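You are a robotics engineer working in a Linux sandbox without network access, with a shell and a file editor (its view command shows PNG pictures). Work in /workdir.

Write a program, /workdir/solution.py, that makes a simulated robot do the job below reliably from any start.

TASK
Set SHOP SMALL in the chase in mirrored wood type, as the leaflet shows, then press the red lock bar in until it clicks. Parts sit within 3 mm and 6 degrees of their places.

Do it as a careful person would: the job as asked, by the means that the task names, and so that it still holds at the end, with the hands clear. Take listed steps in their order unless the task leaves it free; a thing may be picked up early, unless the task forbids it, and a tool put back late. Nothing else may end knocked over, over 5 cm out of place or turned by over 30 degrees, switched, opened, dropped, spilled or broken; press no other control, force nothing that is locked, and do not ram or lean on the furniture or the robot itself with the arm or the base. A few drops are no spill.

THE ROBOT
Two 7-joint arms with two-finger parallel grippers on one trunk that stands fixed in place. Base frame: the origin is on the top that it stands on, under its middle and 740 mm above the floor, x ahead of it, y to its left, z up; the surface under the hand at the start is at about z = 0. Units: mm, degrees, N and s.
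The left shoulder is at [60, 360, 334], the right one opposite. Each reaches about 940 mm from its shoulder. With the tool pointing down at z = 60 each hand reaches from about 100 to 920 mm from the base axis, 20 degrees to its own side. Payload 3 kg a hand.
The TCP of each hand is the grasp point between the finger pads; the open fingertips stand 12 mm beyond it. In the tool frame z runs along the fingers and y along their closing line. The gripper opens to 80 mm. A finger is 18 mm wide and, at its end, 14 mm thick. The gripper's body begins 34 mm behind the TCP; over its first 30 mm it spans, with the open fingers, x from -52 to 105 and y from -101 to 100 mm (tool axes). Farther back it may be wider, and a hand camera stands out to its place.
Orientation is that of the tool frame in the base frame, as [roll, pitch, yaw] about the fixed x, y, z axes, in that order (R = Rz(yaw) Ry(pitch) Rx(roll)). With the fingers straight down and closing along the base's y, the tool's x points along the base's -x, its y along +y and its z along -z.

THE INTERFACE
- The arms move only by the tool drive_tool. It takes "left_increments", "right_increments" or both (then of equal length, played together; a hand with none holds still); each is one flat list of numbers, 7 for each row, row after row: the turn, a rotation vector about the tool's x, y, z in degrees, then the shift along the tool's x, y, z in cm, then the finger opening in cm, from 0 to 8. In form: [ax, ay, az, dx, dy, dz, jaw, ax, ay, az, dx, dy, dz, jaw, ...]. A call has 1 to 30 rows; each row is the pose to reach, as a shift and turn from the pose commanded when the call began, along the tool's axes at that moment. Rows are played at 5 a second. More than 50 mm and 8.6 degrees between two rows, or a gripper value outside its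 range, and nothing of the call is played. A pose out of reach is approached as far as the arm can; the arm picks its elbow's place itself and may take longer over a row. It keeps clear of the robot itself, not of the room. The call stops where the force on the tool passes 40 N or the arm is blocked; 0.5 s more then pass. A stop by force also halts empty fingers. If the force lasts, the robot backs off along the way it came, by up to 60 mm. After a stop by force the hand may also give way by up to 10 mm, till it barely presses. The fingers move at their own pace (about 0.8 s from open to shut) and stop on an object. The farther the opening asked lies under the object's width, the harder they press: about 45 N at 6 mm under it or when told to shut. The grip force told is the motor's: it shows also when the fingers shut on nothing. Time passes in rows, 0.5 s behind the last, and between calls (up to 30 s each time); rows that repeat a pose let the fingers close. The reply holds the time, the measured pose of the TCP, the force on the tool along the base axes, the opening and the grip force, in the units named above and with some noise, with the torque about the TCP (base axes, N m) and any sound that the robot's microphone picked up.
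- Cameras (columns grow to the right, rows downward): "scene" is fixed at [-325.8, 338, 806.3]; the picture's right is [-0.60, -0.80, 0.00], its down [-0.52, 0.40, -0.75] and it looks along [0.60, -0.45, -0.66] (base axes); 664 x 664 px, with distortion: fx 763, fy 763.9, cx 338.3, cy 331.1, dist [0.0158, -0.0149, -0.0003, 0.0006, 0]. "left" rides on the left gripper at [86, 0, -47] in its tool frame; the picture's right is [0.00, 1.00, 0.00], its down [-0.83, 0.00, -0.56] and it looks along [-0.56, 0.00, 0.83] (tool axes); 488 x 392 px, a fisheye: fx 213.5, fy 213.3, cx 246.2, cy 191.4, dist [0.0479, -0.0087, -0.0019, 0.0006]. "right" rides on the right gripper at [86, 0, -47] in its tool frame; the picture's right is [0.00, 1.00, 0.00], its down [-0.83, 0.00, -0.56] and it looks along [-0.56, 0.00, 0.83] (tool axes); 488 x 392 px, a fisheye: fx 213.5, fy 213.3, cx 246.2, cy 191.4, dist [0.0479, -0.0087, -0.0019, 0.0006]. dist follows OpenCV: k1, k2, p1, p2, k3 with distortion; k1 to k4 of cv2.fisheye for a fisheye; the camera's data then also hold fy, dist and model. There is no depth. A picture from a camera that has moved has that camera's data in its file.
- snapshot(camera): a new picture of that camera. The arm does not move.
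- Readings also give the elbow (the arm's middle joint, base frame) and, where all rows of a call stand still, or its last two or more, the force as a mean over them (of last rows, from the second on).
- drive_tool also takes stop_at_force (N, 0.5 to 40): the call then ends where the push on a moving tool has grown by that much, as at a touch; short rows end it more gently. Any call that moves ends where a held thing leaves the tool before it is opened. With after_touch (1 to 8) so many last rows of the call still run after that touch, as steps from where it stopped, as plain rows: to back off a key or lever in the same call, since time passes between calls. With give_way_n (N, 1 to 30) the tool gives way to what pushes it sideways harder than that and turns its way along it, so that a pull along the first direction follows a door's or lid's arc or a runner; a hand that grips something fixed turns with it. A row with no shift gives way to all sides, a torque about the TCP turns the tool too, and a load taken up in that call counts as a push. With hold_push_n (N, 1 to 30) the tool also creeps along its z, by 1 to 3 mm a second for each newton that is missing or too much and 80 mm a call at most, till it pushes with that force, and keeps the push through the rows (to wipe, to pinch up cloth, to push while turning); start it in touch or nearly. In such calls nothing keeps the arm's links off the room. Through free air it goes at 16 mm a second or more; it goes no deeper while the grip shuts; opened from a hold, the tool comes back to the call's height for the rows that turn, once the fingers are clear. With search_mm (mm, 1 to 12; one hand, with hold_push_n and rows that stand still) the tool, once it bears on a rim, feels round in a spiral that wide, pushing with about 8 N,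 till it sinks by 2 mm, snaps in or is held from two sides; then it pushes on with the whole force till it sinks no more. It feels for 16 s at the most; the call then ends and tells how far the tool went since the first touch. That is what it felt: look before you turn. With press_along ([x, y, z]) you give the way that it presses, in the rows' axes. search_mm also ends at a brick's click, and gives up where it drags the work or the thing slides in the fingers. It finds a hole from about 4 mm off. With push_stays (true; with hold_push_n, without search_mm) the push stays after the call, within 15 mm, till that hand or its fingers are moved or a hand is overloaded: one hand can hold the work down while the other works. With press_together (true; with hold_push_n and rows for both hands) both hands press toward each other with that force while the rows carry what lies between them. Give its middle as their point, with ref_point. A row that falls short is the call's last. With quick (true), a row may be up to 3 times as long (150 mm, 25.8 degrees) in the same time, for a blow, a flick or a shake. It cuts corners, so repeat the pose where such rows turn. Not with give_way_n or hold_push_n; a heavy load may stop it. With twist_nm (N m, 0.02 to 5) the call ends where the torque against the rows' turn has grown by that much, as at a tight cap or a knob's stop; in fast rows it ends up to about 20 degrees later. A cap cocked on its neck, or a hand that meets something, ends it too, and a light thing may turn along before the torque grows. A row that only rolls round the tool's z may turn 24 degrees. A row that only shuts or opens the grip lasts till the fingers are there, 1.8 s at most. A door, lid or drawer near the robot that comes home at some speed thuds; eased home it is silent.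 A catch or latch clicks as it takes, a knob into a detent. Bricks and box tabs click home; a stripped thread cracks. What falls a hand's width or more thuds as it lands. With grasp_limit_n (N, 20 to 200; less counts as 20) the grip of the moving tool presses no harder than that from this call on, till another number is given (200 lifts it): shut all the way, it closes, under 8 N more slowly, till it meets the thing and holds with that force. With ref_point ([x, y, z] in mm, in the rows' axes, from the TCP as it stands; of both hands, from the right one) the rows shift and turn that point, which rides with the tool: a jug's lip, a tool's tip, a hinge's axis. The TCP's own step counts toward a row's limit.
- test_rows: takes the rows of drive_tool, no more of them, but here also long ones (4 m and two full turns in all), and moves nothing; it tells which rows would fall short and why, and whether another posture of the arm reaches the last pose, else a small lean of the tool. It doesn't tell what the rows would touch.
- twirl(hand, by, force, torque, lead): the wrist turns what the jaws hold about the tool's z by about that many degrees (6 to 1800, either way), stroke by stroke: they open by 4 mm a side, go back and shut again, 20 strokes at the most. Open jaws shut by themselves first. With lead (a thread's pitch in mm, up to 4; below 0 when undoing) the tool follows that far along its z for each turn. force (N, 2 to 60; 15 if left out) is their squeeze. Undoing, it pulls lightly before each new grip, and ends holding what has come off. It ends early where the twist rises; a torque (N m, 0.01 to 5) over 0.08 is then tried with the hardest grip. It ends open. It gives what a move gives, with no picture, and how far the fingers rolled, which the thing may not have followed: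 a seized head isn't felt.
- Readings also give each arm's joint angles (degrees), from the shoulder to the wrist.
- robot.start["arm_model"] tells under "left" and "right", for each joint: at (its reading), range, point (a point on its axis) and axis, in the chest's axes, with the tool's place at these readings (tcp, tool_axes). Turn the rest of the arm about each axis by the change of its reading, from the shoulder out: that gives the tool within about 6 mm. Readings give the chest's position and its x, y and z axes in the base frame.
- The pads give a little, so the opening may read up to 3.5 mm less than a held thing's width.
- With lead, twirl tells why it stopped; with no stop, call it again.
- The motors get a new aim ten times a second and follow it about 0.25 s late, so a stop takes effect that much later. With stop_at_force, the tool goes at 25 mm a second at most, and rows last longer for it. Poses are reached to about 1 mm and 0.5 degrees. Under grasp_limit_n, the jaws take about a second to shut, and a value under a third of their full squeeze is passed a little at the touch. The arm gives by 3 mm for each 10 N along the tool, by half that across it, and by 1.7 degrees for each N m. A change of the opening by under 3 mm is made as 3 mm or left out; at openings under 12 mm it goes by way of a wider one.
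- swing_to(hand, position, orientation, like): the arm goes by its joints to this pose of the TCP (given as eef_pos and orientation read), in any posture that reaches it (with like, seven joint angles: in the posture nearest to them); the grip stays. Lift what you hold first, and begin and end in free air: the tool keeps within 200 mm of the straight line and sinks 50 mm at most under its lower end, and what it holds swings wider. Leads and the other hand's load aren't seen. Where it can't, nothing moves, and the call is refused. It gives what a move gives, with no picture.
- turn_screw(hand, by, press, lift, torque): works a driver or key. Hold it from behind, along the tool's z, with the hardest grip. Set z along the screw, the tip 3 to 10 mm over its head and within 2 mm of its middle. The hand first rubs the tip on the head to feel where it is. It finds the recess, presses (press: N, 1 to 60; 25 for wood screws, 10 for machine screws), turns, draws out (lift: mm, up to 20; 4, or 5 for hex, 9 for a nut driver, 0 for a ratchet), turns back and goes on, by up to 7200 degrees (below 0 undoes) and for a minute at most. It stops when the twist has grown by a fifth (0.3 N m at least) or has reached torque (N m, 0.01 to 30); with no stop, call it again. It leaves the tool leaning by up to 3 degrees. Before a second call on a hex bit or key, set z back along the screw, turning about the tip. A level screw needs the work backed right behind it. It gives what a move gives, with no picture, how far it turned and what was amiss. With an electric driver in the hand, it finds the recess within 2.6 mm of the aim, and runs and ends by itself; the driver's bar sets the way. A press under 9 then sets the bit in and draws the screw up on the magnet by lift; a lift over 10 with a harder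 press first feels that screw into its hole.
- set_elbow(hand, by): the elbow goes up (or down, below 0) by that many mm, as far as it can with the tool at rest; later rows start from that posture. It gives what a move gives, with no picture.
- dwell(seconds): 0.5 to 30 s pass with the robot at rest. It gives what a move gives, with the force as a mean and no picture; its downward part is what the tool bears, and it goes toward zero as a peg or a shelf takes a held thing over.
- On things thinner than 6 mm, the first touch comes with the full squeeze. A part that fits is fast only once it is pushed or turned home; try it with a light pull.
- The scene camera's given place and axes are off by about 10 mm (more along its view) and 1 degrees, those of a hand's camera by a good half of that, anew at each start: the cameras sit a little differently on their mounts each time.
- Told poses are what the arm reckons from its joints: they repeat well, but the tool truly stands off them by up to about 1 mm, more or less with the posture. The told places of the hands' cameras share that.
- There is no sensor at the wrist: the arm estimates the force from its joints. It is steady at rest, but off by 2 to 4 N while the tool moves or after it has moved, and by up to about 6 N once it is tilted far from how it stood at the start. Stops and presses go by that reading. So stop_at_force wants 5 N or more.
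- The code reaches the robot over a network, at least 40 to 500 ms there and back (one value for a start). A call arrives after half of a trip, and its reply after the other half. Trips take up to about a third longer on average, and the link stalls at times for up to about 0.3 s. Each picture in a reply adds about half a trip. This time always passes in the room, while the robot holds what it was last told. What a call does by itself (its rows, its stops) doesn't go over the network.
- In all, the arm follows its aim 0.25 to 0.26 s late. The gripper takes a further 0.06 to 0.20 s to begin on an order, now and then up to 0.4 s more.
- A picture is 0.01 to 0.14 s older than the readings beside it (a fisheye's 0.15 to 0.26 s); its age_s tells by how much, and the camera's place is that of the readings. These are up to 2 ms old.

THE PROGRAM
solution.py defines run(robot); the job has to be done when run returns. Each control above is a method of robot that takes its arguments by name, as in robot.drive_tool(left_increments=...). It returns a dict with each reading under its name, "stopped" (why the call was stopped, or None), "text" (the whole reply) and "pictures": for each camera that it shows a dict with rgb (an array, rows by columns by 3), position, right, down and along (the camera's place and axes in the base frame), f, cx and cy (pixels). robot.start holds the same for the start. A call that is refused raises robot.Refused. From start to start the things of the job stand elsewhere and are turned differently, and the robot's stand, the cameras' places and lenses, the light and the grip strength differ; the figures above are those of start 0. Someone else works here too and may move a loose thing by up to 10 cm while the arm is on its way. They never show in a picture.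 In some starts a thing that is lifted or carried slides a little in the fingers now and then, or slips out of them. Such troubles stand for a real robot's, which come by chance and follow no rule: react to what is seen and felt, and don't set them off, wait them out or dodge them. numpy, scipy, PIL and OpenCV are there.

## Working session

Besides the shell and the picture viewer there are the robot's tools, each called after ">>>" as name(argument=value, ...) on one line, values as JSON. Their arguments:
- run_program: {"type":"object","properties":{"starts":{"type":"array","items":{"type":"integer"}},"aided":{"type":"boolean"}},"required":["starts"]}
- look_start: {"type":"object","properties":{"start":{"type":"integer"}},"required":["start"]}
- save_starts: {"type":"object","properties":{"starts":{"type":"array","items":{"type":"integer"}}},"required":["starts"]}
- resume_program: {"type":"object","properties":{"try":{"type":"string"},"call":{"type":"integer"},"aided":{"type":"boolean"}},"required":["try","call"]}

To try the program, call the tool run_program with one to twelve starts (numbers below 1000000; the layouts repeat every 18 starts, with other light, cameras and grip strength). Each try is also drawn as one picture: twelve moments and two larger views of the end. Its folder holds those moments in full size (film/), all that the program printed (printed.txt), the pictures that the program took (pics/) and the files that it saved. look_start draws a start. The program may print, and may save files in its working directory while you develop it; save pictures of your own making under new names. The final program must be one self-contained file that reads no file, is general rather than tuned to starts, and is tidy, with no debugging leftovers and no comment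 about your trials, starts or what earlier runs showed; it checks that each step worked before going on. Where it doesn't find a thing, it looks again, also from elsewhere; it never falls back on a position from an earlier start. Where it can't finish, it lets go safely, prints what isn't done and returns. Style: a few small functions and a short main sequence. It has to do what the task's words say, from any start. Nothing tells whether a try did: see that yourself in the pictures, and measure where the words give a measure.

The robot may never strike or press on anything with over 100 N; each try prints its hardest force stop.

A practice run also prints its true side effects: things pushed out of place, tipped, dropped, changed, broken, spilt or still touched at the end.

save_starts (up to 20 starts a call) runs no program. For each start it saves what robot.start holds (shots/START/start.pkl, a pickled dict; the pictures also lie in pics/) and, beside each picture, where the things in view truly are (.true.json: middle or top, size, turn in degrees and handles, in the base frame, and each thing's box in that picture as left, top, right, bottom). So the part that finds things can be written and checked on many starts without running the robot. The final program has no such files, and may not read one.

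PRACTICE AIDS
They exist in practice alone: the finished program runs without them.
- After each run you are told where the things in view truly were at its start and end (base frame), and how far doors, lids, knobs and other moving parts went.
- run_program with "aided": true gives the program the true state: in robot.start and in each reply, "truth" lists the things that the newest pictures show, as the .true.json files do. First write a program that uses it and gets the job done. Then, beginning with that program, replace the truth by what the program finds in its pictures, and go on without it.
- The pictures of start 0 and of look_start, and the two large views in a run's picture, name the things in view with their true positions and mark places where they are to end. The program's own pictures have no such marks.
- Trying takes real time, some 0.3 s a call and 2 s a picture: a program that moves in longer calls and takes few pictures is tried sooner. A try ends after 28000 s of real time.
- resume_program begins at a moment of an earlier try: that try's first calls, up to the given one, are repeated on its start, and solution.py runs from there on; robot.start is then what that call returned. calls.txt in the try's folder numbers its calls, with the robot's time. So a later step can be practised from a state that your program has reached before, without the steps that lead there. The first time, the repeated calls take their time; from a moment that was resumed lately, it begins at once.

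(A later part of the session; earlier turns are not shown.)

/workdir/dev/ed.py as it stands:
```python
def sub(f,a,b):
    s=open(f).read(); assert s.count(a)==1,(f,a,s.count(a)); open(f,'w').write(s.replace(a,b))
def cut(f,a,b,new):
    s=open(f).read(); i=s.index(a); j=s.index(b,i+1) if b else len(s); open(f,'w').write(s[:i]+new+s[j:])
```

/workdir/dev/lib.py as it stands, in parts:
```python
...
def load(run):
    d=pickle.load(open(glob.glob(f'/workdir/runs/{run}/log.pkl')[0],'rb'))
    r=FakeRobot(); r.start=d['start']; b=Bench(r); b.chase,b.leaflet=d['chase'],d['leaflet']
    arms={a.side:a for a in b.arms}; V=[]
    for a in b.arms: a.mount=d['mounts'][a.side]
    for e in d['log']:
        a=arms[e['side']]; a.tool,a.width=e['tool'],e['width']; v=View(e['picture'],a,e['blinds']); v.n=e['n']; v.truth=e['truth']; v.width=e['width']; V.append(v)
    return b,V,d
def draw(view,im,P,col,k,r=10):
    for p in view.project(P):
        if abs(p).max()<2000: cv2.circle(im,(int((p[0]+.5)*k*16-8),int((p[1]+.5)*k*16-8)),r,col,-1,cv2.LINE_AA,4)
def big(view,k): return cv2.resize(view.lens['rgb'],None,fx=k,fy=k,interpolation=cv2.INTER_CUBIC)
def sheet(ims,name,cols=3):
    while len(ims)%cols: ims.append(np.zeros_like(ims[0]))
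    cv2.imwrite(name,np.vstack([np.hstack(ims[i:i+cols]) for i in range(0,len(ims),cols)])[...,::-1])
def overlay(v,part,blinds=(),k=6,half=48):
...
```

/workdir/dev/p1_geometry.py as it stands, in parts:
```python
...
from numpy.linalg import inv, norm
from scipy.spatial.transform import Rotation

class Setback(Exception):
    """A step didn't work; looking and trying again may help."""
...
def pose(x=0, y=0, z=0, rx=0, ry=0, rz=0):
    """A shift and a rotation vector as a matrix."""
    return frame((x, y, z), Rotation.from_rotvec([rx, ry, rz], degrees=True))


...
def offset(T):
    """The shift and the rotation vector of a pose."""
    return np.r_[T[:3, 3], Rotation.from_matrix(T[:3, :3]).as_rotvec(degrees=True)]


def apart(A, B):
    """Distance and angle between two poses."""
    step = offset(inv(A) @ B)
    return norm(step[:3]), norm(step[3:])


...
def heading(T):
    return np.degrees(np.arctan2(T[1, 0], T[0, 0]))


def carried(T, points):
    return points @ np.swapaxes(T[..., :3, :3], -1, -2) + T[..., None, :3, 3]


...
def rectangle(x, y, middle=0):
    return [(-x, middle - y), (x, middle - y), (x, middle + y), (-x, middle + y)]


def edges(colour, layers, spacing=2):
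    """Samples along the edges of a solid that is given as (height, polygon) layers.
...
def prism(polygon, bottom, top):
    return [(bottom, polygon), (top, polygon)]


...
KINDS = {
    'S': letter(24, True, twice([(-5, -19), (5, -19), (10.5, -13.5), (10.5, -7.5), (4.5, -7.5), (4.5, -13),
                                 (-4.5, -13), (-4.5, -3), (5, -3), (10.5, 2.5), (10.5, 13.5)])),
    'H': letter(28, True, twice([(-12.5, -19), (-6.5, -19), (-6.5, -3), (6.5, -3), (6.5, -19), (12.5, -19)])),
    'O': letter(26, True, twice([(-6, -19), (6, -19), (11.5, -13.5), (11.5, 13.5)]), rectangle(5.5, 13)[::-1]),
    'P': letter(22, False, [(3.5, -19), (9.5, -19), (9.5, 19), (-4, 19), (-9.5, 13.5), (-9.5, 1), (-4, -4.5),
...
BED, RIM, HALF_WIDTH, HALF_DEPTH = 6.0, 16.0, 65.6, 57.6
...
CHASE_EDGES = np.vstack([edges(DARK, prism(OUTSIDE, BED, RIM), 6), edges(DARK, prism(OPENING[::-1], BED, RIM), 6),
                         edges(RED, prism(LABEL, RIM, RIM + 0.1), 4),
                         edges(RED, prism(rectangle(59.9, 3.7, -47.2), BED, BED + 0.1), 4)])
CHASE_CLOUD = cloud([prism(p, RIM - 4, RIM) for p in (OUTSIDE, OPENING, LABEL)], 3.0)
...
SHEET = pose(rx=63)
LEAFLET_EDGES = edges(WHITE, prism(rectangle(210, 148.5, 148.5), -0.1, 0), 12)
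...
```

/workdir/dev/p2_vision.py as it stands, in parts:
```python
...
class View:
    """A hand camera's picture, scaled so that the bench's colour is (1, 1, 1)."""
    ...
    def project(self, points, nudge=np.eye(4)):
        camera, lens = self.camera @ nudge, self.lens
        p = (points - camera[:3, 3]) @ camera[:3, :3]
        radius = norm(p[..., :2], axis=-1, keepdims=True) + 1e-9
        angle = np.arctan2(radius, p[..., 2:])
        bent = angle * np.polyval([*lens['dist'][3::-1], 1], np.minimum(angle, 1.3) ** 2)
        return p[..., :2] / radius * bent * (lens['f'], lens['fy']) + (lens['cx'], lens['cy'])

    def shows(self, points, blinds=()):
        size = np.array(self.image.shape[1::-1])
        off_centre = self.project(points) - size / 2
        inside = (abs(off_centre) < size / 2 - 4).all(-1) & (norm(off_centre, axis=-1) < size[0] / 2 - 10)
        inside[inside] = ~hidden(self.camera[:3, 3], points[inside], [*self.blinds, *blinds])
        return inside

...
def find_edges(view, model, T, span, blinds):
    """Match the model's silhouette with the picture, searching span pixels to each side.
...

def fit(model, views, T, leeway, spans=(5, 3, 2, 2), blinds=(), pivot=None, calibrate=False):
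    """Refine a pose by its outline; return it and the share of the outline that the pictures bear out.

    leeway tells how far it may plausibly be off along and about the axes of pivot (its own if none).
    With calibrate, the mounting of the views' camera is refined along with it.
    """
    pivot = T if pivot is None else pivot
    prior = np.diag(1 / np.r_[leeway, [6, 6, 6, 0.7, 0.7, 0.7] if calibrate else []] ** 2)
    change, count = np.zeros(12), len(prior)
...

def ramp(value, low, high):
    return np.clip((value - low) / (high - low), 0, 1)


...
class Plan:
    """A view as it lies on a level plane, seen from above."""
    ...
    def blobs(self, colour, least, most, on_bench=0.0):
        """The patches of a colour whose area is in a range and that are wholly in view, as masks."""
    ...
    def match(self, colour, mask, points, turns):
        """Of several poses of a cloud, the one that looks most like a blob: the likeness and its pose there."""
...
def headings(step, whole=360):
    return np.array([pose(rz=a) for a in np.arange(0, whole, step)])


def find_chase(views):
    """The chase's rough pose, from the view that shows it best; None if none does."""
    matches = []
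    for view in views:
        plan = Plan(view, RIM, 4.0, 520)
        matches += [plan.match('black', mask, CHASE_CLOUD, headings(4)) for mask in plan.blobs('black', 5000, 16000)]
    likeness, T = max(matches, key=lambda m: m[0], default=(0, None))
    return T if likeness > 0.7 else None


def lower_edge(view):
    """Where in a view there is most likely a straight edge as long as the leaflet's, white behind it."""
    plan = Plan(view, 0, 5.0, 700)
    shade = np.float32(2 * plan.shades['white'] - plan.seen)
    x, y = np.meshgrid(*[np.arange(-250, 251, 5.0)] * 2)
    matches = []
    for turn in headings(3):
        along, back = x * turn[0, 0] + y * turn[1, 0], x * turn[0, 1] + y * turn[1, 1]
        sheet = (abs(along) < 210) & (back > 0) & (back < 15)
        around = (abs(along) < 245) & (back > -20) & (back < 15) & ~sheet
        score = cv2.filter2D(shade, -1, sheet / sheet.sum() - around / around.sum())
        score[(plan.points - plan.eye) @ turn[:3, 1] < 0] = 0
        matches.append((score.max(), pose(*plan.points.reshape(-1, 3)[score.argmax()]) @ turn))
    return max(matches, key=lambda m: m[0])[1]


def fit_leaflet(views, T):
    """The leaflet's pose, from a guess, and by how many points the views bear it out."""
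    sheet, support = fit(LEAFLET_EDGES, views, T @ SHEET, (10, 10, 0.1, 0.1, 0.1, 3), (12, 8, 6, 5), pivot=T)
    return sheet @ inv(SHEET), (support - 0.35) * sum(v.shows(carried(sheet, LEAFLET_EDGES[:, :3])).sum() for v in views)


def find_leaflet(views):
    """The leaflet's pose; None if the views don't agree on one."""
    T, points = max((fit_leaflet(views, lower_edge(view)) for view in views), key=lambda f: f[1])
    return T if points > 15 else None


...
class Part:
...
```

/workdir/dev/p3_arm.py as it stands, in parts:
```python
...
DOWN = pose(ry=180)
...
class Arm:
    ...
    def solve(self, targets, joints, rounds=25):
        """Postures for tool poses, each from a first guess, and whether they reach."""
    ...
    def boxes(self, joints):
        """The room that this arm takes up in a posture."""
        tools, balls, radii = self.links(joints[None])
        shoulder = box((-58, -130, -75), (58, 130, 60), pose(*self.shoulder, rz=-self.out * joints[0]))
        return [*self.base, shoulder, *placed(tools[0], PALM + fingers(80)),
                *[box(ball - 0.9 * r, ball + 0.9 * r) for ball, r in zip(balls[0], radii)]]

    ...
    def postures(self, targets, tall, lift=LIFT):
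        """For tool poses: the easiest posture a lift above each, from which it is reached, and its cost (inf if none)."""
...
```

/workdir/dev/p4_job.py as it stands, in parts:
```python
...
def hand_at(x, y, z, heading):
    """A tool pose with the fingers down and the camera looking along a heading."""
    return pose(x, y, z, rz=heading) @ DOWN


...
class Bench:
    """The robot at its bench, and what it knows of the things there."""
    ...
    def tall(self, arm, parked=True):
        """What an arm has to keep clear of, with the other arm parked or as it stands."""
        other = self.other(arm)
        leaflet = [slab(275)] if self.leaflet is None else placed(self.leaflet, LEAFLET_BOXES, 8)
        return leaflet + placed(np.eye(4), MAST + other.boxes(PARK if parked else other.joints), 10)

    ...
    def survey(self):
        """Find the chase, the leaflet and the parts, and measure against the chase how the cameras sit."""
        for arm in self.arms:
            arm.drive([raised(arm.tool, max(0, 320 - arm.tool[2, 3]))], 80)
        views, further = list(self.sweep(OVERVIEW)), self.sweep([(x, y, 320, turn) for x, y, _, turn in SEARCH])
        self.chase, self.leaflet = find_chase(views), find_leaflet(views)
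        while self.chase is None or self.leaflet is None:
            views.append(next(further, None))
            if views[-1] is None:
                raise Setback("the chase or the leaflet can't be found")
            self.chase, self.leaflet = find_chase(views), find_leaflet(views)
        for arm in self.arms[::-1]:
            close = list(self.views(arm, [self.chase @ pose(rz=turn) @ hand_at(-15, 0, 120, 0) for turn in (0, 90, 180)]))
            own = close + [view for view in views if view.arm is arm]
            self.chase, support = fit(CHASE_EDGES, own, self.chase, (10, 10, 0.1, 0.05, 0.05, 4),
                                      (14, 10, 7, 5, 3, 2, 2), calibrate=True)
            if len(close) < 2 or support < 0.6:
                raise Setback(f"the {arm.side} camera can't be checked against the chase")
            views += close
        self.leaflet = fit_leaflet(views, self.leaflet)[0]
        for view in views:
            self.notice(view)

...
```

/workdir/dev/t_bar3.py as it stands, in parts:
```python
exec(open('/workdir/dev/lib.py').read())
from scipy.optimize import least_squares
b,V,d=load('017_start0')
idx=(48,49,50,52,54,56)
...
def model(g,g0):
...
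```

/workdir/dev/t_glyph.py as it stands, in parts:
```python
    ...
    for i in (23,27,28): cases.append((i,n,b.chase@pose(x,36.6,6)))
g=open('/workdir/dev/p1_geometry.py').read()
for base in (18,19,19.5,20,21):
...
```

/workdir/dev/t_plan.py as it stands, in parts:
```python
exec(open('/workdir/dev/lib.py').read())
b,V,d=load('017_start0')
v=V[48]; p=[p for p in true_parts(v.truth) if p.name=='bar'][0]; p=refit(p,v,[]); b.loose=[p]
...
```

```bash
cd /workdir/runs; sed -n '84,104p' 019_start5/calls.txt | tr '\n' ';'; echo; sed -n '141,157p' 019_start6/calls.txt | tr '\n' ';'; echo; ls 019_start5 019_start5/pics | head -30; head -c 1500 019_start1/printed.txt
```

```text
84 137.7 s snapshot;85 139.2 s drive_tool;86 142.1 s drive_tool;87 143.9 s drive_tool;88 145.2 s drive_tool;89 146.6 s swing_to;90 147.9 s swing_to;91 149.2 s swing_to;92 150.5 s swing_to;93 151.8 s swing_to;94 152.9 s swing_to;95 154.1 s swing_to;96 155.0 s drive_tool;97 155.1 s snapshot;98 156.3 s drive_tool;99 158.0 s drive_tool;100 159.0 s drive_tool;101 160.8 s drive_tool;102 161.8 s drive_tool;103 163.2 s drive_tool;104 164.6 s drive_tool;
141 236.0 s snapshot;142 237.8 s drive_tool;143 240.9 s drive_tool;144 242.8 s drive_tool;145 244.3 s drive_tool;146 246.0 s swing_to;147 247.9 s swing_to;148 249.8 s swing_to;149 250.9 s drive_tool;150 251.1 s snapshot;151 253.1 s drive_tool;152 255.0 s drive_tool;153 256.1 s drive_tool;154 258.0 s drive_tool;155 259.2 s drive_tool;156 260.7 s drive_tool;157 262.2 s drive_tool;
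019_start5:
calls.txt
film
film.png
log.pkl
pics
printed.txt
solution.py

019_start5/pics:
000_left.json
000_left.png
000_right.json
000_right.png
000_scene.json
000_scene.png
008_left.json
008_left.png
013_left.json
013_left.png
021_right.json
021_right.png
026_right.json
026_right.png
031_right.json
031_right.png
036_right.json
036_right.png
039_right.json
039_right.png
#27 swing right [ 40.2   0.1   0.4 157.3   0.   22.6  38.5] [ 14.3   0.1 -14.3  -0.   -0.2  -0.1   0.2] [ 359.9 -103.2  119.8]
14 M(456.5,32.8,11.5 y-105.0 r408 s0.93); S(594.5,150.0,11.5 y124.6 r560 s1.00); H(302.3,168.6,11.5 y47.7 r368 s0.99); P(459.1,165.3,11.5 y60.2 r364 s0.96); O(372.4,242.1,11.5 y104.8 r342 s1.00); S(245.2,0.7,11.5 y175.3 r300 s0.92); A(228.7,125.7,11.5 y-9.1 r615 s0.84); block(234.4,-284.8,9.0 y17.5 r615 s0.80); bar(180.2,-153.5,10.3 y46.0 r586 s0.83); strip(283.8,-475.4,9.1 y82.3 r525 s0.94); L(-27.8,222.7,11.5 y8.5 r1937 s0.46); L(335.0,67.0,11.5 y145.5 r349 s1.00); L(392.7,118.9,11.5 y95.1 r543 s1.00); P(445.6,1.2,11.5 y-108.8 r613 s0.56)
#50 take S(246.1,1.2,11.5 y175.2 r210 s0.88) left -1.7 lean 0 SET
held S [ 0.5  0.3  0.2  0.  -0.4 -0.3] 0.79
  at [-0.1 -0.1  0.4 -0.1  0.2  0.2] [-5.1, 6.6, 3.9]
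set S [ 0.2 -0.   0.   0.4] 0.86
#76 take H(302.6,168.1,11.5 y47.9 r289 s0.71) right -1.7 lean 0 SET
held H [-0.9  0.2  0.3  0.   0.1 -0.3] 0.90
set H [-0.6 -0.2  0.   0.1] 0.93
#98 take O(373.0,241.2,11.5 y105.1 r219 s0.88) right -1.8 lean 0 SET
held O [ 0.1  0.7  0.1 -0.  -0.6 -0. ] 0.84
  at [-0.4  0.2  0.6  0.2  0.2  0.1] [-5.2, 3.8, 3.6]
set O [-0.4 -0.1 -0.   0.1] 0.97
#124 take P(460.1,164.5,11.5 y60.1 r179 s0.98) right -1.1 lean 0 SET
held P [ 0.6  0.1  0.1  0.   0.1 -0.2] 0.71
set P [-0.8 -0.5 -0.   1.2] 0.74
#149 take block(235.7,-285.9,9.0 y15.6 r292 s0.70) right 3.0 lean 0 SET
held block [-0.6  0.3  0.3 -0.   1.  -0. ] 0.80
set block [-0.2 -0
```

```bash
cd /workdir/dev; cat > t_held.py <<'E'
exec(open('/workdir/dev/lib.py').read())
ims=[]
for run,name,n,slot in (('019_start5','H',97,pose(65.6-24-14,36.6,6)),('019_start6','P',150,pose(65.6-78-11,36.6,6))):
    b,V,d=load(run); v=[v for v in V if v.n==n][0]
    print(run,'tool',offset(inv(b.chase)@v.tool),v.width,[ (t['name'],t['centre'],t['yaw'],t['tilt']) for t in v.truth if t['name'].endswith('letter '+name.lower())], v.tool[:3,3])
    held=inv(pose(z=23.5)@DOWN)
    best=None
    for turn in (0,180):
        h=inv(pose(z=23.5,rz=turn)@DOWN)
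        T,s=fit(KINDS[name].edges,[v],v.tool@h,(2,.7,.7,.3,1,1),(8,5,3,2,2),pivot=v.tool); print(offset(inv(v.tool)@T@inv(h)),s,Part(name,T).middle)
        T2,s2=fit(KINDS[name].edges,[v],v.tool@h,(5,1,5,1,10,1),(8,5,3,2,2,2),pivot=v.tool); print('  loose',offset(inv(v.tool)@T2@inv(h)),s2,Part(name,T2).middle)
        if best is None or s>best.support: best=Part(name,T,0,s)
    C,s=fit(CHASE_EDGES,[v],b.chase,(2,2,1,.3,.3,.5),blinds=best.boxes(2)); print('chase',offset(inv(b.chase)@C),s)
    ims.append(overlay(v,best,k=2.6,half=110))
sheet(ims,'/tmp/a.png',2)
E
python t_held.py
```

```text
019_start5 tool [  27.5   36.6   63.7   -0.1 -179.9   -0. ] 40.7 [('type letter h', [417.0, -28.0, 49.0], -90.0, 2)] [416.6 -27.5  63.7]
[ 2.8  0.1  0.9 -0.  -0.1 -0.2] 0.85 [416.7 -24.7  50.8]
  loose [-0.1  0.1  2.8 -0.1 -1.4  0.1] 0.8734177215189873 [416.7 -27.9  48.9]
[ 2.8  0.1  0.9 -0.  -0.1 -0.2] 0.85 [416.7 -24.7  50.8]
  loose [-0.1  0.1  2.8 -0.1 -1.4  0.1] 0.8734177215189873 [416.7 -27.9  48.9]
chase [-0.1  0.  -0.   0.  -0.1  0.1] 0.9308943089430894
019_start6 tool [-23.2  36.5  63.6 179.8   0.2  -0.1] 41.2 [('type letter p', [367.0, -26.0, 51.0], -89.0, 0)] [366.6 -26.6  63.6]
[ 0.7 -0.1  0.1  0.  -0.4 -0.2] 0.3333333333333333 [366.7 -27.2  51.5]
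  loose [-0.8  0.2  1.1  0.2 -2.5 -0.1] 0.34615384615384615 [366.4 -25.2  50.5]
[ 1.9  0.3 -0.5  0.1 -0.5 -0.3] 0.7962962962962963 [366.3 -28.3  52.1]
  loose [ 3.   0.3 -1.1  0.3 -0.1 -0.3] 0.7962962962962963 [366.3 -29.6  52.7]
chase [ 0.2  0.1 -0.2 -0.1  0.1  0.1] 0.7863247863247863
```

View /tmp/a.png

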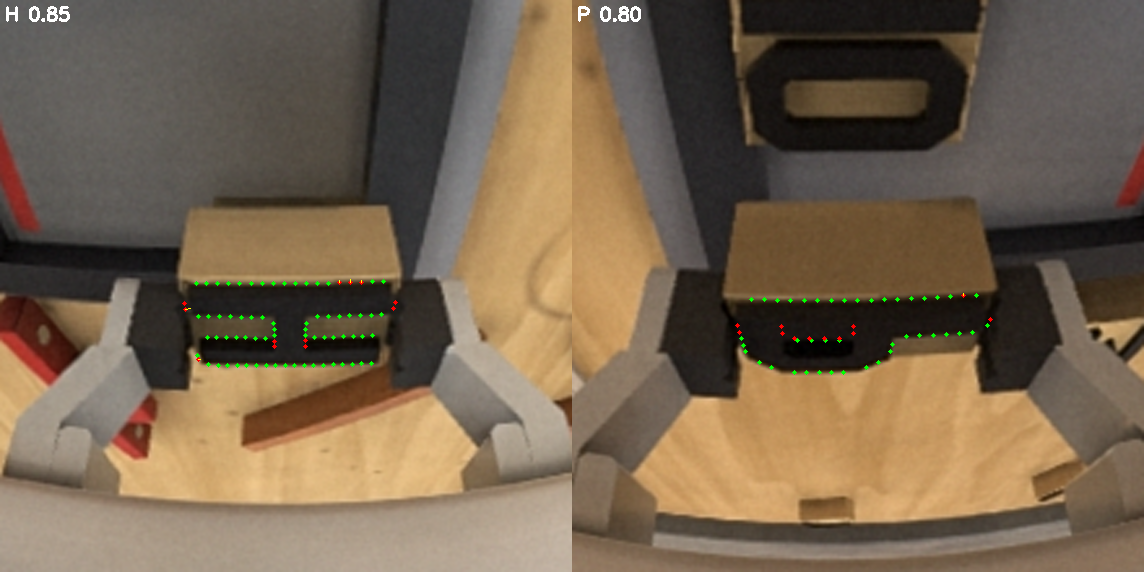

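```bash
cd /workdir/dev; cat > t_held2.py <<'E'
exec(open('/workdir/dev/lib.py').read())
import itertools
data=[]
for run in ('017_start0','019_start1','019_start3','019_start5','019_start6'):
    b,V,d=load(run)
    for v in V:
        if not 36<v.width<44 or not v.truth: continue
        ts=[t for t in v.truth if t['name'].startswith('type letter') and norm(np.array(t['centre'])-v.tool[:3,3])<20]
        if not ts or v.tool[2,2]>-.99: continue
        t=ts[0]; name=t['name'][-1].upper(); T=pose(*t['centre'],rz=t['yaw'])@pose(z=-11.5)
        h=min((inv(pose(z=23.5,rz=a)@DOWN) for a in (0,180)),key=lambda h:apart(v.tool@h,T)[1])
        if apart(v.tool@h,T)[0]>6: continue
        data.append((v,name,h,np.array(t['centre'])))
print(len(data))
def test(label,model,lee):
    E=[];S=[]
    for v,name,h,c in data:
        T,s=fit(model(name),[v],v.tool@h,lee,(8,5,3,2,2),pivot=v.tool)
        E.append((Part(name,T).middle-c)@v.tool[:3,:3]);S.append(s)
    E=np.array(E); print(label,lee,'mean',E.mean(0).round(2).tolist(),'std',E.std(0).round(2).tolist(),'max',abs(E).max(0),'s %.2f %.2f'%(np.mean(S),min(S)))
E0=np.array([(Part(n,v.tool@h).middle-c)@v.tool[:3,:3] for v,n,h,c in data]); print('nominal',E0.mean(0),E0.std(0),abs(E0).max(0))
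for lee in ((2,.7,.7,.3,1,1),(1,.7,2,.3,2,1),(3,.7,3,.3,3,1)):
    test('glyph',lambda n:KINDS[n].edges,lee)
    for W in ((1,0,-.4),(1,0,-.6)):
        def m(n):
            B=edges(W,prism(rectangle(KINDS[n].size[0]/2,21),0,19.7),1.5); return np.vstack([KINDS[n].edges,B[B[:,2]<19]])
        test('body%s'%(W,),m,lee)
E
python t_held2.py
```

```text
32
nominal [ 0.  -0.1  0.1] [0.8 0.4 0.7] [1.9 0.9 2.7]
glyph (2, 0.7, 0.7, 0.3, 1, 1) mean [-0.06, 0.07, 0.08] std [1.07, 0.45, 0.5] max [3.3 1.1 1.8] s 0.78 0.52
body(1, 0, -0.4) (2, 0.7, 0.7, 0.3, 1, 1) mean [-0.33, 0.07, 0.1] std [0.77, 0.45, 0.34] max [2.3 1.1 1. ] s 0.78 0.64
body(1, 0, -0.6) (2, 0.7, 0.7, 0.3, 1, 1) mean [-0.29, 0.09, 0.11] std [0.74, 0.45, 0.31] max [2.  1.1 0.8] s 0.76 0.64
glyph (1, 0.7, 2, 0.3, 2, 1) mean [-0.12, 0.06, 0.12] std [0.81, 0.46, 0.34] max [1.7 1.1 0.7] s 0.77 0.53
body(1, 0, -0.4) (1, 0.7, 2, 0.3, 2, 1) mean [-0.28, 0.07, 0.05] std [0.75, 0.45, 0.36] max [2.1 1.1 0.9] s 0.80 0.64
body(1, 0, -0.6) (1, 0.7, 2, 0.3, 2, 1) mean [-0.26, 0.09, 0.07] std [0.71, 0.45, 0.31] max [1.8 1.1 0.8] s 0.78 0.64
glyph (3, 0.7, 3, 0.3, 3, 1) mean [-0.22, 0.06, 0.14] std [1.26, 0.45, 0.61] max [3.8 1.1 2.1] s 0.78 0.53
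body(1, 0, -0.4) (3, 0.7, 3, 0.3, 3, 1) mean [-0.3, 0.07, 0.05] std [0.8, 0.46, 0.41] max [2.1 1.1 1.1] s 0.80 0.64
body(1, 0, -0.6) (3, 0.7, 3, 0.3, 3, 1) mean [-0.27, 0.09, 0.06] std [0.74, 0.45, 0.33] max [1.7 1.1 0.9] s 0.78 0.64
```

```bash
cd /workdir/dev; cat > t_s2.py <<'E'
exec(open('/workdir/dev/lib.py').read())
b,V,d=load('019_start2')
print([(v.n,v.arm.side,v.tool[:3,3]) for v in V],offset(b.leaflet),offset(b.chase),offset(b.arms[1].mount))
a=b.arms[1]
for turn in (0,90,180,270):
    T=b.chase@pose(rz=turn)@hand_at(-15,0,120,0); print(turn,a.postures(T[None],b.tall(a),0))
ims=[]
for v in V:
    if v.arm is a:
        print(fit(CHASE_EDGES,[v],b.chase,(.1,.1,.1,.1,.1,.1),(2,2))[1])
        im=big(v,1); draw(v,im,carried(b.chase,CHASE_EDGES[:,:3]),(0,255,0),1); draw(v,im,carried(b.leaflet@SHEET,LEAFLET_EDGES[:,:3]),(0,0,255),1,20); ims.append(im)
sheet(ims,'/tmp/a.png',3)
E
python t_s2.py
```

```text
[(6, 'left', array([420.1, 250.1, 310. ])), (10, 'left', array([399.6, 220.2, 310. ])), (16, 'right', array([ 420.1, -249.5,  309.7])), (20, 'right', array([ 400.2, -220.3,  309.6])), (25, 'right', array([392.9, -74.8, 119.9])), (29, 'right', array([378.8, -89.9, 120. ])), (32, 'right', array([ 394. , -104.4,  119.9]))] [567.3 -50.   -0.   -0.   -0.  -90.4] [385.3 -91.3  -0.    0.    0.  -89.8] [-2.9  1.3 -2.5  0.2  0.2  0.3]
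0 (array([[106. ,  11.1, -61.2, 149.8,  22.2,  26.5, 115. ]]), array([3.6]))
90 (array([[ 40.6,   2.2,   0.3, 154.5,   0. ,  23.4,  40.7]]), array([0.1]))
180 (array([[ 42. ,   2.4,  -4. , 154.1,   0.5,  23.5, -52.6]]), array([0.1]))
270 (array([[  37.8,    5.1,    0.4,  150.2,   -0.1,   24.7, -141.9]]), array([0.]))
0.3105022831050228
0.5215827338129496
0.2589928057553957
0.3489208633093525
0.17625899280575538
```

View /tmp/a.png

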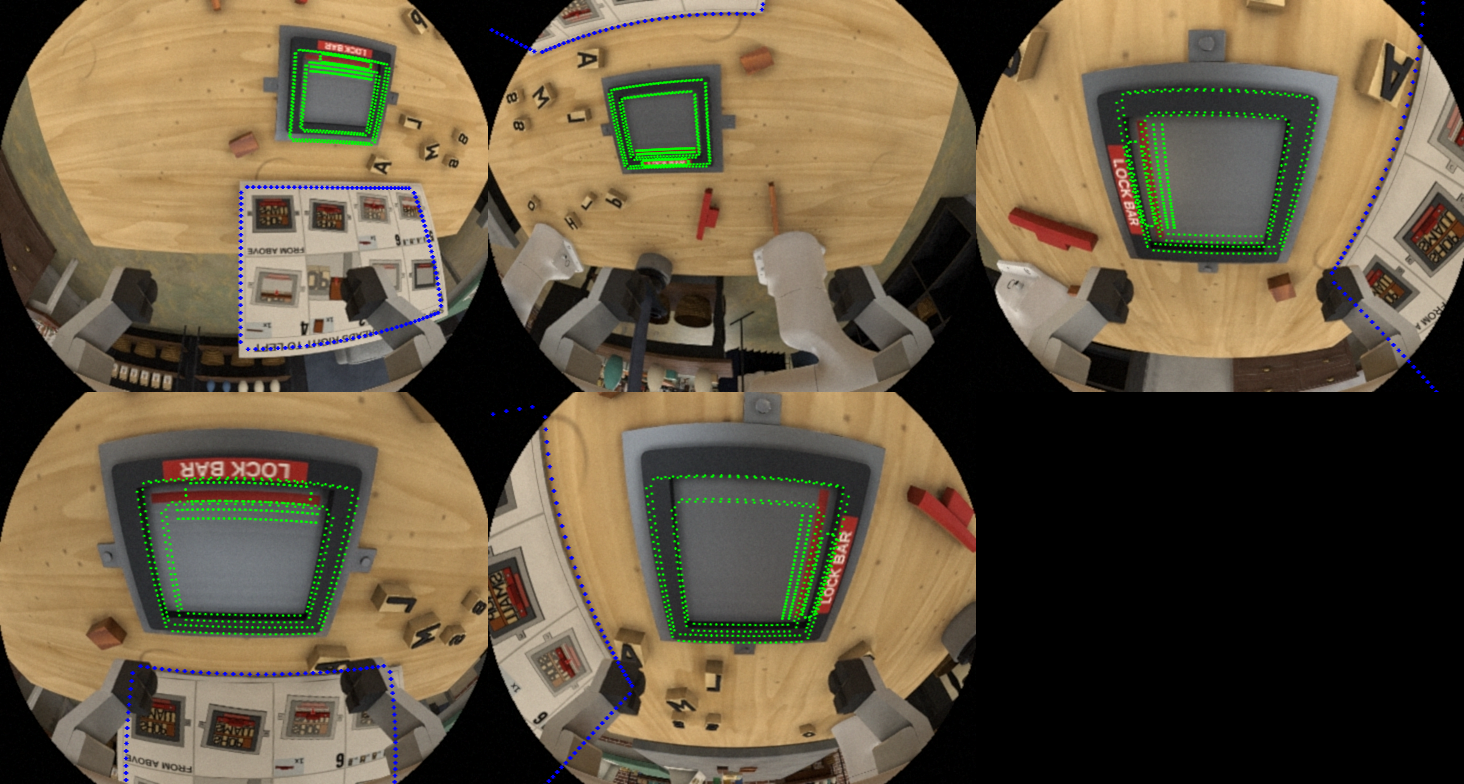

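```bash
cd /workdir/dev; cat > t_cal.py <<'E'
exec(open('/workdir/dev/lib.py').read())
for run in ('019_start1','019_start2','019_start3','019_start4','019_start5','019_start6','008_start11'):
    b,V,d=load(run); true=b.chase
    for a in b.arms: a.mount=np.eye(4)
    over=V[:4]; out=[run,'rough',offset(inv(true)@find_chase(over))[[0,1,5]]]
    for a in b.arms[::-1]:
        close=[v for v in V[4:10] if v.arm is a and abs(v.tool[2,3]-120)<2]
        if not close: continue
        own=[v for v in over if v.arm is a]
        R=find_chase(close); out+=['| close',None if R is None else offset(inv(true)@R)[[0,1,5]]]
        T,s=fit(CHASE_EDGES,own,find_chase(over),(10,10,.1,.05,.05,4),(8,6,4,3)); out+=['far',offset(inv(true)@T)[[0,1,5]]]
        T,s=fit(CHASE_EDGES,close+own,T,(10,10,.1,.05,.05,4),(14,10,7,5,3,2,2),calibrate=True); out+=[offset(inv(true)@T)[[0,1,5]],'%.2f'%s]
    print(*out)
E
python t_cal.py
```

```text
019_start1 rough [ 3.8 -4.3  2. ] | close [-2.3  4.   2. ] far [-4.8 -3.9  0.3] [ 0.7  0.7 -0.2] 0.87 | close [-2.4 -2.  -2. ] far [ 0.7  2.  -0.3] [ 0. -0. -0.] 0.87
019_start2 rough [-2.   8.1  1.8] | close None far [ 6.7 -0.5  0.4] [ 8.4 -6.  -0.1] 0.75
019_start3 rough [ 0.3  3.8 -1.8] | close [ -9.4   2.  178.2] far [-10.4  -1.6   0.1] [-1.   0.1  0.2] 0.86 | close [ 5.3 -4.  -1.8] far [ 3.   2.6 -0.6] [ 0. -0. -0.] 0.93
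019_start4 rough [-1.8 -4.5  2.1] | close [-2.1 -3.4 -1.9] far [-0.2 -6.6  0.4] [-0.3 -0.9 -0. ] 0.91 | close [-1.9 -9.7  2.1] far [-7.   7.6  0.3] [0.1 5.3 1. ] 0.51
019_start5 rough [ -1.9 -12.3  -2. ] | close [  0.9 -10.6  -2. ] far [ -3.2 -11.   -1.1] [ 0.1 -0.  -0.1] 0.90 | close [1.2 3.3 2. ] far [-4.8 -8.3 -0.2] [-6.9 -4.7 -1.9] 0.43
019_start6 rough [-8.1 -1.9  2. ] | close [6.3 6.3 2. ] far [-6.8 -2.7  0.5] [0.3 0.1 0.1] 0.92 | close [ 1.4 -1.4 -2. ] far [ 4.9 -3.9 -0.4] [ 0. -0. -0.] 0.92
008_start11 rough [ 8.6  6.2 -2.4] | close [-5.5  4.3 -2.4] far [3.2 1.5 1.4] [-0.4  0.8  0.7] 0.92 | close [-0.3 -8.2  1.6] far [ 0.7  6.  -1. ] [-0.1  0.   0.4] 0.85
```

```bash
cd /workdir/dev; python - <<'E'
from ed import *
sub('p1_geometry.py','from scipy.spatial.transform','from scipy.optimize import least_squares\nfrom scipy.spatial.transform')
cut('p2_vision.py','def fit(','def ramp(','''def fit(model, views, T, leeway, spans=(5, 3, 2, 2), blinds=(), pivot=None):
    """Refine a pose by its outline; return it and the share of the outline that the pictures bear out.

    leeway tells how far it may plausibly be off along and about the axes of pivot (its own if none).
    """
    pivot = T if pivot is None else pivot
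    prior, change = np.diag(1 / np.square(leeway)), np.zeros(6)

    def posed(x):
        return pivot @ pose(*x) @ inv(pivot) @ T

    def misfit(x):
        return np.concatenate([((view.project(carried(posed(x), points)) - pixels) * out).sum(1)
                               for view, (points, pixels, out) in zip(views, matches)])

    for span in spans:
        matches = [find_edges(view, model, posed(change), span, blinds) for view in views]
        error = misfit(change)
        found = np.isfinite(error)
        if found.sum() < 10:
            return T, 0.0
        slope = np.column_stack([(misfit(change + 0.01 * e) - error)[found] / 0.01 for e in np.eye(6)])
        step = np.zeros(6)
        for _ in range(6):
            weighted = slope.T / (1 + ((error[found] + slope @ step) / (0.2 * span)) ** 2) / (0.4 * span) ** 2
            step = -np.linalg.solve(weighted @ slope + prior, weighted @ error[found] + prior @ change)
        change += step
    return posed(change), np.mean(abs(np.nan_to_num(misfit(change), nan=99)) < 0.4 * spans[-1])


def best_fit(fits):
    return max(fits, key=lambda f: f[1], default=(None, 0))


''')
cut('p2_vision.py','def find_chase(','def lower_edge(','''def fit_chase(view, T):
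    """The chase's pose as a view shows it, from a rough guess, and its support."""
    return best_fit(fit(CHASE_EDGES, [view], T @ pose(x, y), (10, 10, 8, 1, 1, 4), (9, 6, 4, 3, 2, 2))
                    for x in (-13, 0, 13) for y in (-13, 0, 13))


def find_chase(views):
    """The chase's rough pose, from the view that shows it best; None if none does."""
    matches = []
    for view in views:
        plan = Plan(view, RIM, 4.0, 520)
        matches += [(*plan.match('black', mask, CHASE_CLOUD, headings(4, 180)), view)
                    for mask in plan.blobs('black', 5000, 16000)]
    likeness, T, view = max(matches, key=lambda m: m[0], default=(0, None, None))
    T, support = best_fit(fit_chase(view, T @ pose(rz=turn)) for turn in (0, 180) if likeness > 0.6)
    return pose(*T[:2, 3], rz=heading(T)) if support > 0.6 else None


def calibrate(arm, views, chase):
    """Work out how an arm's camera sits from how its views show the chase; return the chase's pose."""
    points = CHASE_EDGES[::15, :3]
    fits = [(view, *fit_chase(view, chase)) for view in views if view.shows(carried(chase, points)).mean() > 0.7]
    seen = [(view, view.project(carried(T, points))) for view, T, support in fits if support > 0.6]
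    if len(seen) < 3:
        raise Setback(f"the {arm.side} camera can't be checked against the chase")

    def misfit(x):
        moved = carried(chase @ pose(x[0], x[1], rz=x[2]), points)
        return np.concatenate([x[3:] / (6, 6, 6, 0.7, 0.7, 0.7),
                               *[(view.project(moved, pose(*x[3:])) - pixels).ravel() for view, pixels in seen]])

    x = least_squares(misfit, np.zeros(9), loss='soft_l1').x
    arm.mount = arm.mount @ pose(*x[3:])
    return chase @ pose(x[0], x[1], rz=x[2])


''')
sub('p2_vision.py','''    T, points = max((fit_leaflet(views, lower_edge(view)) for view in views), key=lambda f: f[1])''','''    T, points = best_fit(fit_leaflet(views, lower_edge(view)) for view in views)''')
cut('p4_job.py','            own = close +','            views += close','''            self.chase = calibrate(arm, close + [view for view in views if view.arm is arm], self.chase)
''')
E
cat > t_cal.py <<'E'
exec(open('/workdir/dev/lib.py').read())
for run in ('019_start1','019_start2','019_start3','019_start4','019_start5','019_start6','008_start11'):
    b,V,d=load(run); true=b.chase
    for a in b.arms: a.mount=np.eye(4)
    t=time.time(); over=V[:4]; R=find_chase(over); out=[run,'rough',offset(inv(true)@R)[[0,1,5]]]
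    for a in b.arms[::-1]:
        close=[v for v in V[4:10] if v.arm is a and abs(v.tool[2,3]-120)<2]
        if not close: continue
        own=[v for v in over if v.arm is a]
        out+=['|',np.array([fit_chase(v,R)[1] for v in close+own])*100]
        T=calibrate(a,close+own,R); out+=[offset(inv(true)@T)[[0,1,5]],offset(a.mount),offset(inv(d['mounts'][a.side])@a.mount)]
    print(*out,'%.1f'%(time.time()-t))
E
python t_cal.py
```

```text
019_start1 rough [ 4.7 -4.9  0.4] | [95.7 88.8 96.  80.2 80.9] [ 0.7  0.7 -0.2] [ 3.9 -3.3  5.8 -0.6 -0.2  0.5] [-0.1  0.   0.1  0.   0.  -0. ] | [88.8 95.3 92.4 78.7 83.1] [ 0.1  0.  -0. ] [ 1.3  1.5  9.   0.1  0.4 -0.3] [ 0.1 -0.1 -0.  -0.  -0.   0. ] 4.9
019_start2 rough [ 2.7  1.7 -0.1] | [94.2 95.7 86.7 87.7 80.6] [ 8.4 -5.8 -0.2] [-1.6  1.9 17.6  0.1  0.1  0.5] [ 1.2  0.6 20.  -0.1 -0.1  0.2] 2.9
019_start3 rough [ 2.8  3.  -0.4] | [95.3 90.6 95.7 73.  75.9] [-1.   0.2  0.2] [-1.2 -6.5  9.4 -0.3 -0.3 -0.2] [-0.3 -0.1  0.  -0.   0.1 -0. ] | [93.2 96.8 92.1 92.8 94.2] [-0.  0.  0.] [ 2.8 -1.8  0.   0.5  0.1 -0.3] [ 0.1  0.  -0.   0.  -0.  -0. ] 5.2
019_start4 rough [-1.7  1.8  0.5] | [93.9 95.  92.8 90.3 89.6] [-0.3 -0.9  0. ] [ 0.1  1.5  2.3 -0.3  0.   0.4] [-0.  -0.   0.1  0.   0.  -0. ] | [96.4 91.4 95.  88.8 80.9] [ 0. -0.  0.] [ 8.5  0.7  6.7 -0.5 -0.   0.3] [ 0.  -0.2 -0.1 -0.  -0.  -0. ] 5.0
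019_start5 rough [ -1.1 -11.1  -0.9] | [92.1 91.7 91.  88.4 85.3] [ 0.1 -0.  -0.1] [-2.2  4.6 10.7 -0.8  0.6 -0.5] [-0.1 -0.  -0.1 -0.   0.   0. ] | [95.7 47.8 94.2 84.3 87.4] [ 0.1  0.1 -0. ] [ -0.2  -5.1 -14.4   0.1   0.2   0.2] [ 0.  -0.1  0.   0.  -0.  -0. ] 4.8
019_start6 rough [-4.6 -1.9  0.5] | [98.9 92.1 92.4 91.  90.6] [0.3 0.1 0.1] [-5.1 -3.2  5.5 -0.  -0.1  0.3] [ 0.1 -0.1 -0.1 -0.  -0.   0. ] | [90.6 94.6 98.6 92.2 84.5] [-0.  0.  0.] [ 1.3 -0.9  3.5 -0.   0.4 -0.4] [ 0.1  0.2  0.   0.  -0.  -0. ] 5.0
008_start11 rough [-0.  -2.4  0.9] | [92.8 95.7 96.2 85.3] [-0.3  0.8  0.9] [-1.7  3.2 -7.9 -0.  -0.1 -0. ] [ 0.1  0.2  0.   0.1  0.  -0.3] | [93.5 98.6 95.  84.6 68.7] [-0.   0.   0.4] [ 2.3 -0.5  1.3  0.2  0.9 -0.1] [-1.3 -0.2  0.1 -0.1  0.4 -0.2] 4.1
```

```bash
cd /workdir/dev; python - <<'E'
from ed import *
sub('p2_vision.py','(10, 10, 8, 1, 1, 4), (9, 6, 4, 3, 2, 2))','(10, 10, 15, 1, 1, 4), (9, 7, 5, 3, 2, 2))')
sub('p2_vision.py','x[3:] / (6, 6, 6, 0.7, 0.7, 0.7)','x[3:] / (6, 6, 12, 0.7, 0.7, 0.7)')
E
python t_cal.py | cut -c1-150 | grep -o "\[[0-9. ]*\] \[" | tr '\n' ' '
cat > dbg.py <<'E'
# ---- debugging wrapper
import pickle, time, traceback, builtins
np.set_printoptions(suppress=True, precision=1, linewidth=170)
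LOG, CALLS = [], []
_dbg = open('dbg.txt', 'w')
say = builtins.print
def print(*a):
    say(*a, file=_dbg, flush=True)
class Spy:
    def __init__(self, robot):
        self._r = robot; self.start = robot.start; self.Refused = robot.Refused; self.n = 0; self.last = robot.start
    def __getattr__(self, k):
        f = getattr(self._r, k)
        def g(**kw):
            self.n += 1
            try: r = f(**kw)
            except self.Refused as x:
                self.n -= 1
                print('   #%d REFUSED' % self.n, k, x); raise
            if k == 'snapshot':
                self.truth = r.get('truth'); return r
            self.last = r
            CALLS.append((self.n, k, kw, {a: b for a, b in r.items() if a not in ('text', 'truth', 'pictures')}))
            stopped = r.get('stopped') or ''
            if (stopped and 'as was asked' not in stopped) or r.get('heard'): print('   #%d t=%.0f' % (self.n, r['t']), k, stopped[:90], r.get('heard'))
            return r
        return g
_View = View.__init__
def _vinit(self, picture, arm, blinds):
    _View(self, picture, arm, blinds)
    LOG.append(dict(picture=picture, side=arm.side, tool=arm.tool, width=arm.width, blinds=blinds, mount=arm.mount, n=arm.robot.n, truth=arm.robot.truth))
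    self.index = len(LOG) - 1
View.__init__ = _vinit
def show(p): return '%s(%.1f,%.1f,%.1f y%.1f r%.0f s%.2f)' % (p.name, *p.middle, heading(p.pose), p.doubt, p.support)
_take = take
def take(bench, part, move):
    print('#%d take' % bench.robot.n, show(part), move.arm.side, '%.1f' % move.cost, 'lean %.0f' % np.degrees(np.arccos(-(part.pose @ move.grip)[2, 2].clip(-1, 1))), 'SET' if move.sets else 'LAY %s' % move.goal[:3, 3])
    return _take(bench, part, move)
E
cat > x_job.py <<'E'
def run(robot):
    robot = Spy(robot)
    bench = Bench(robot)
    try:
        job(bench)
    except Exception as e:
        print(traceback.format_exc()); say('FAILED', repr(e))
    say('cpu %.0f' % time.process_time(), 'chase', bench.chase[:3, 3], '%.1f' % heading(bench.chase))
    pickle.dump(dict(log=LOG, calls=CALLS, chase=bench.chase, leaflet=bench.leaflet, mounts={a.side: a.mount for a in bench.arms}, start={k: v for k, v in robot.start.items() if k != 'pictures'}), open('log.pkl', 'wb'))
E
cat > x_survey.py <<'E'
def job(bench):
    bench.survey()
    say(''.join(sorted(p.name[0] for p in bench.loose)))
E
./mk.sh p1_geometry.py p2_vision.py p3_arm.py p4_job.py p5_main.py dbg.py x_job.py x_survey.py
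```

```text
[95.7 89.2 95.7 80.2 80.6] [ [94.6 95.7 87.1 88.9 80.6] [ [95.7 90.6 95.7 72.3 75.5] [ [93.9 95.  92.8 90.3 89.6] [ [92.1 91.4 91.  88.3 85.6] [ [98.9 92.1 92.4 91.  90.6] [ [92.1 95.7 96.2 86. ] [ built
```

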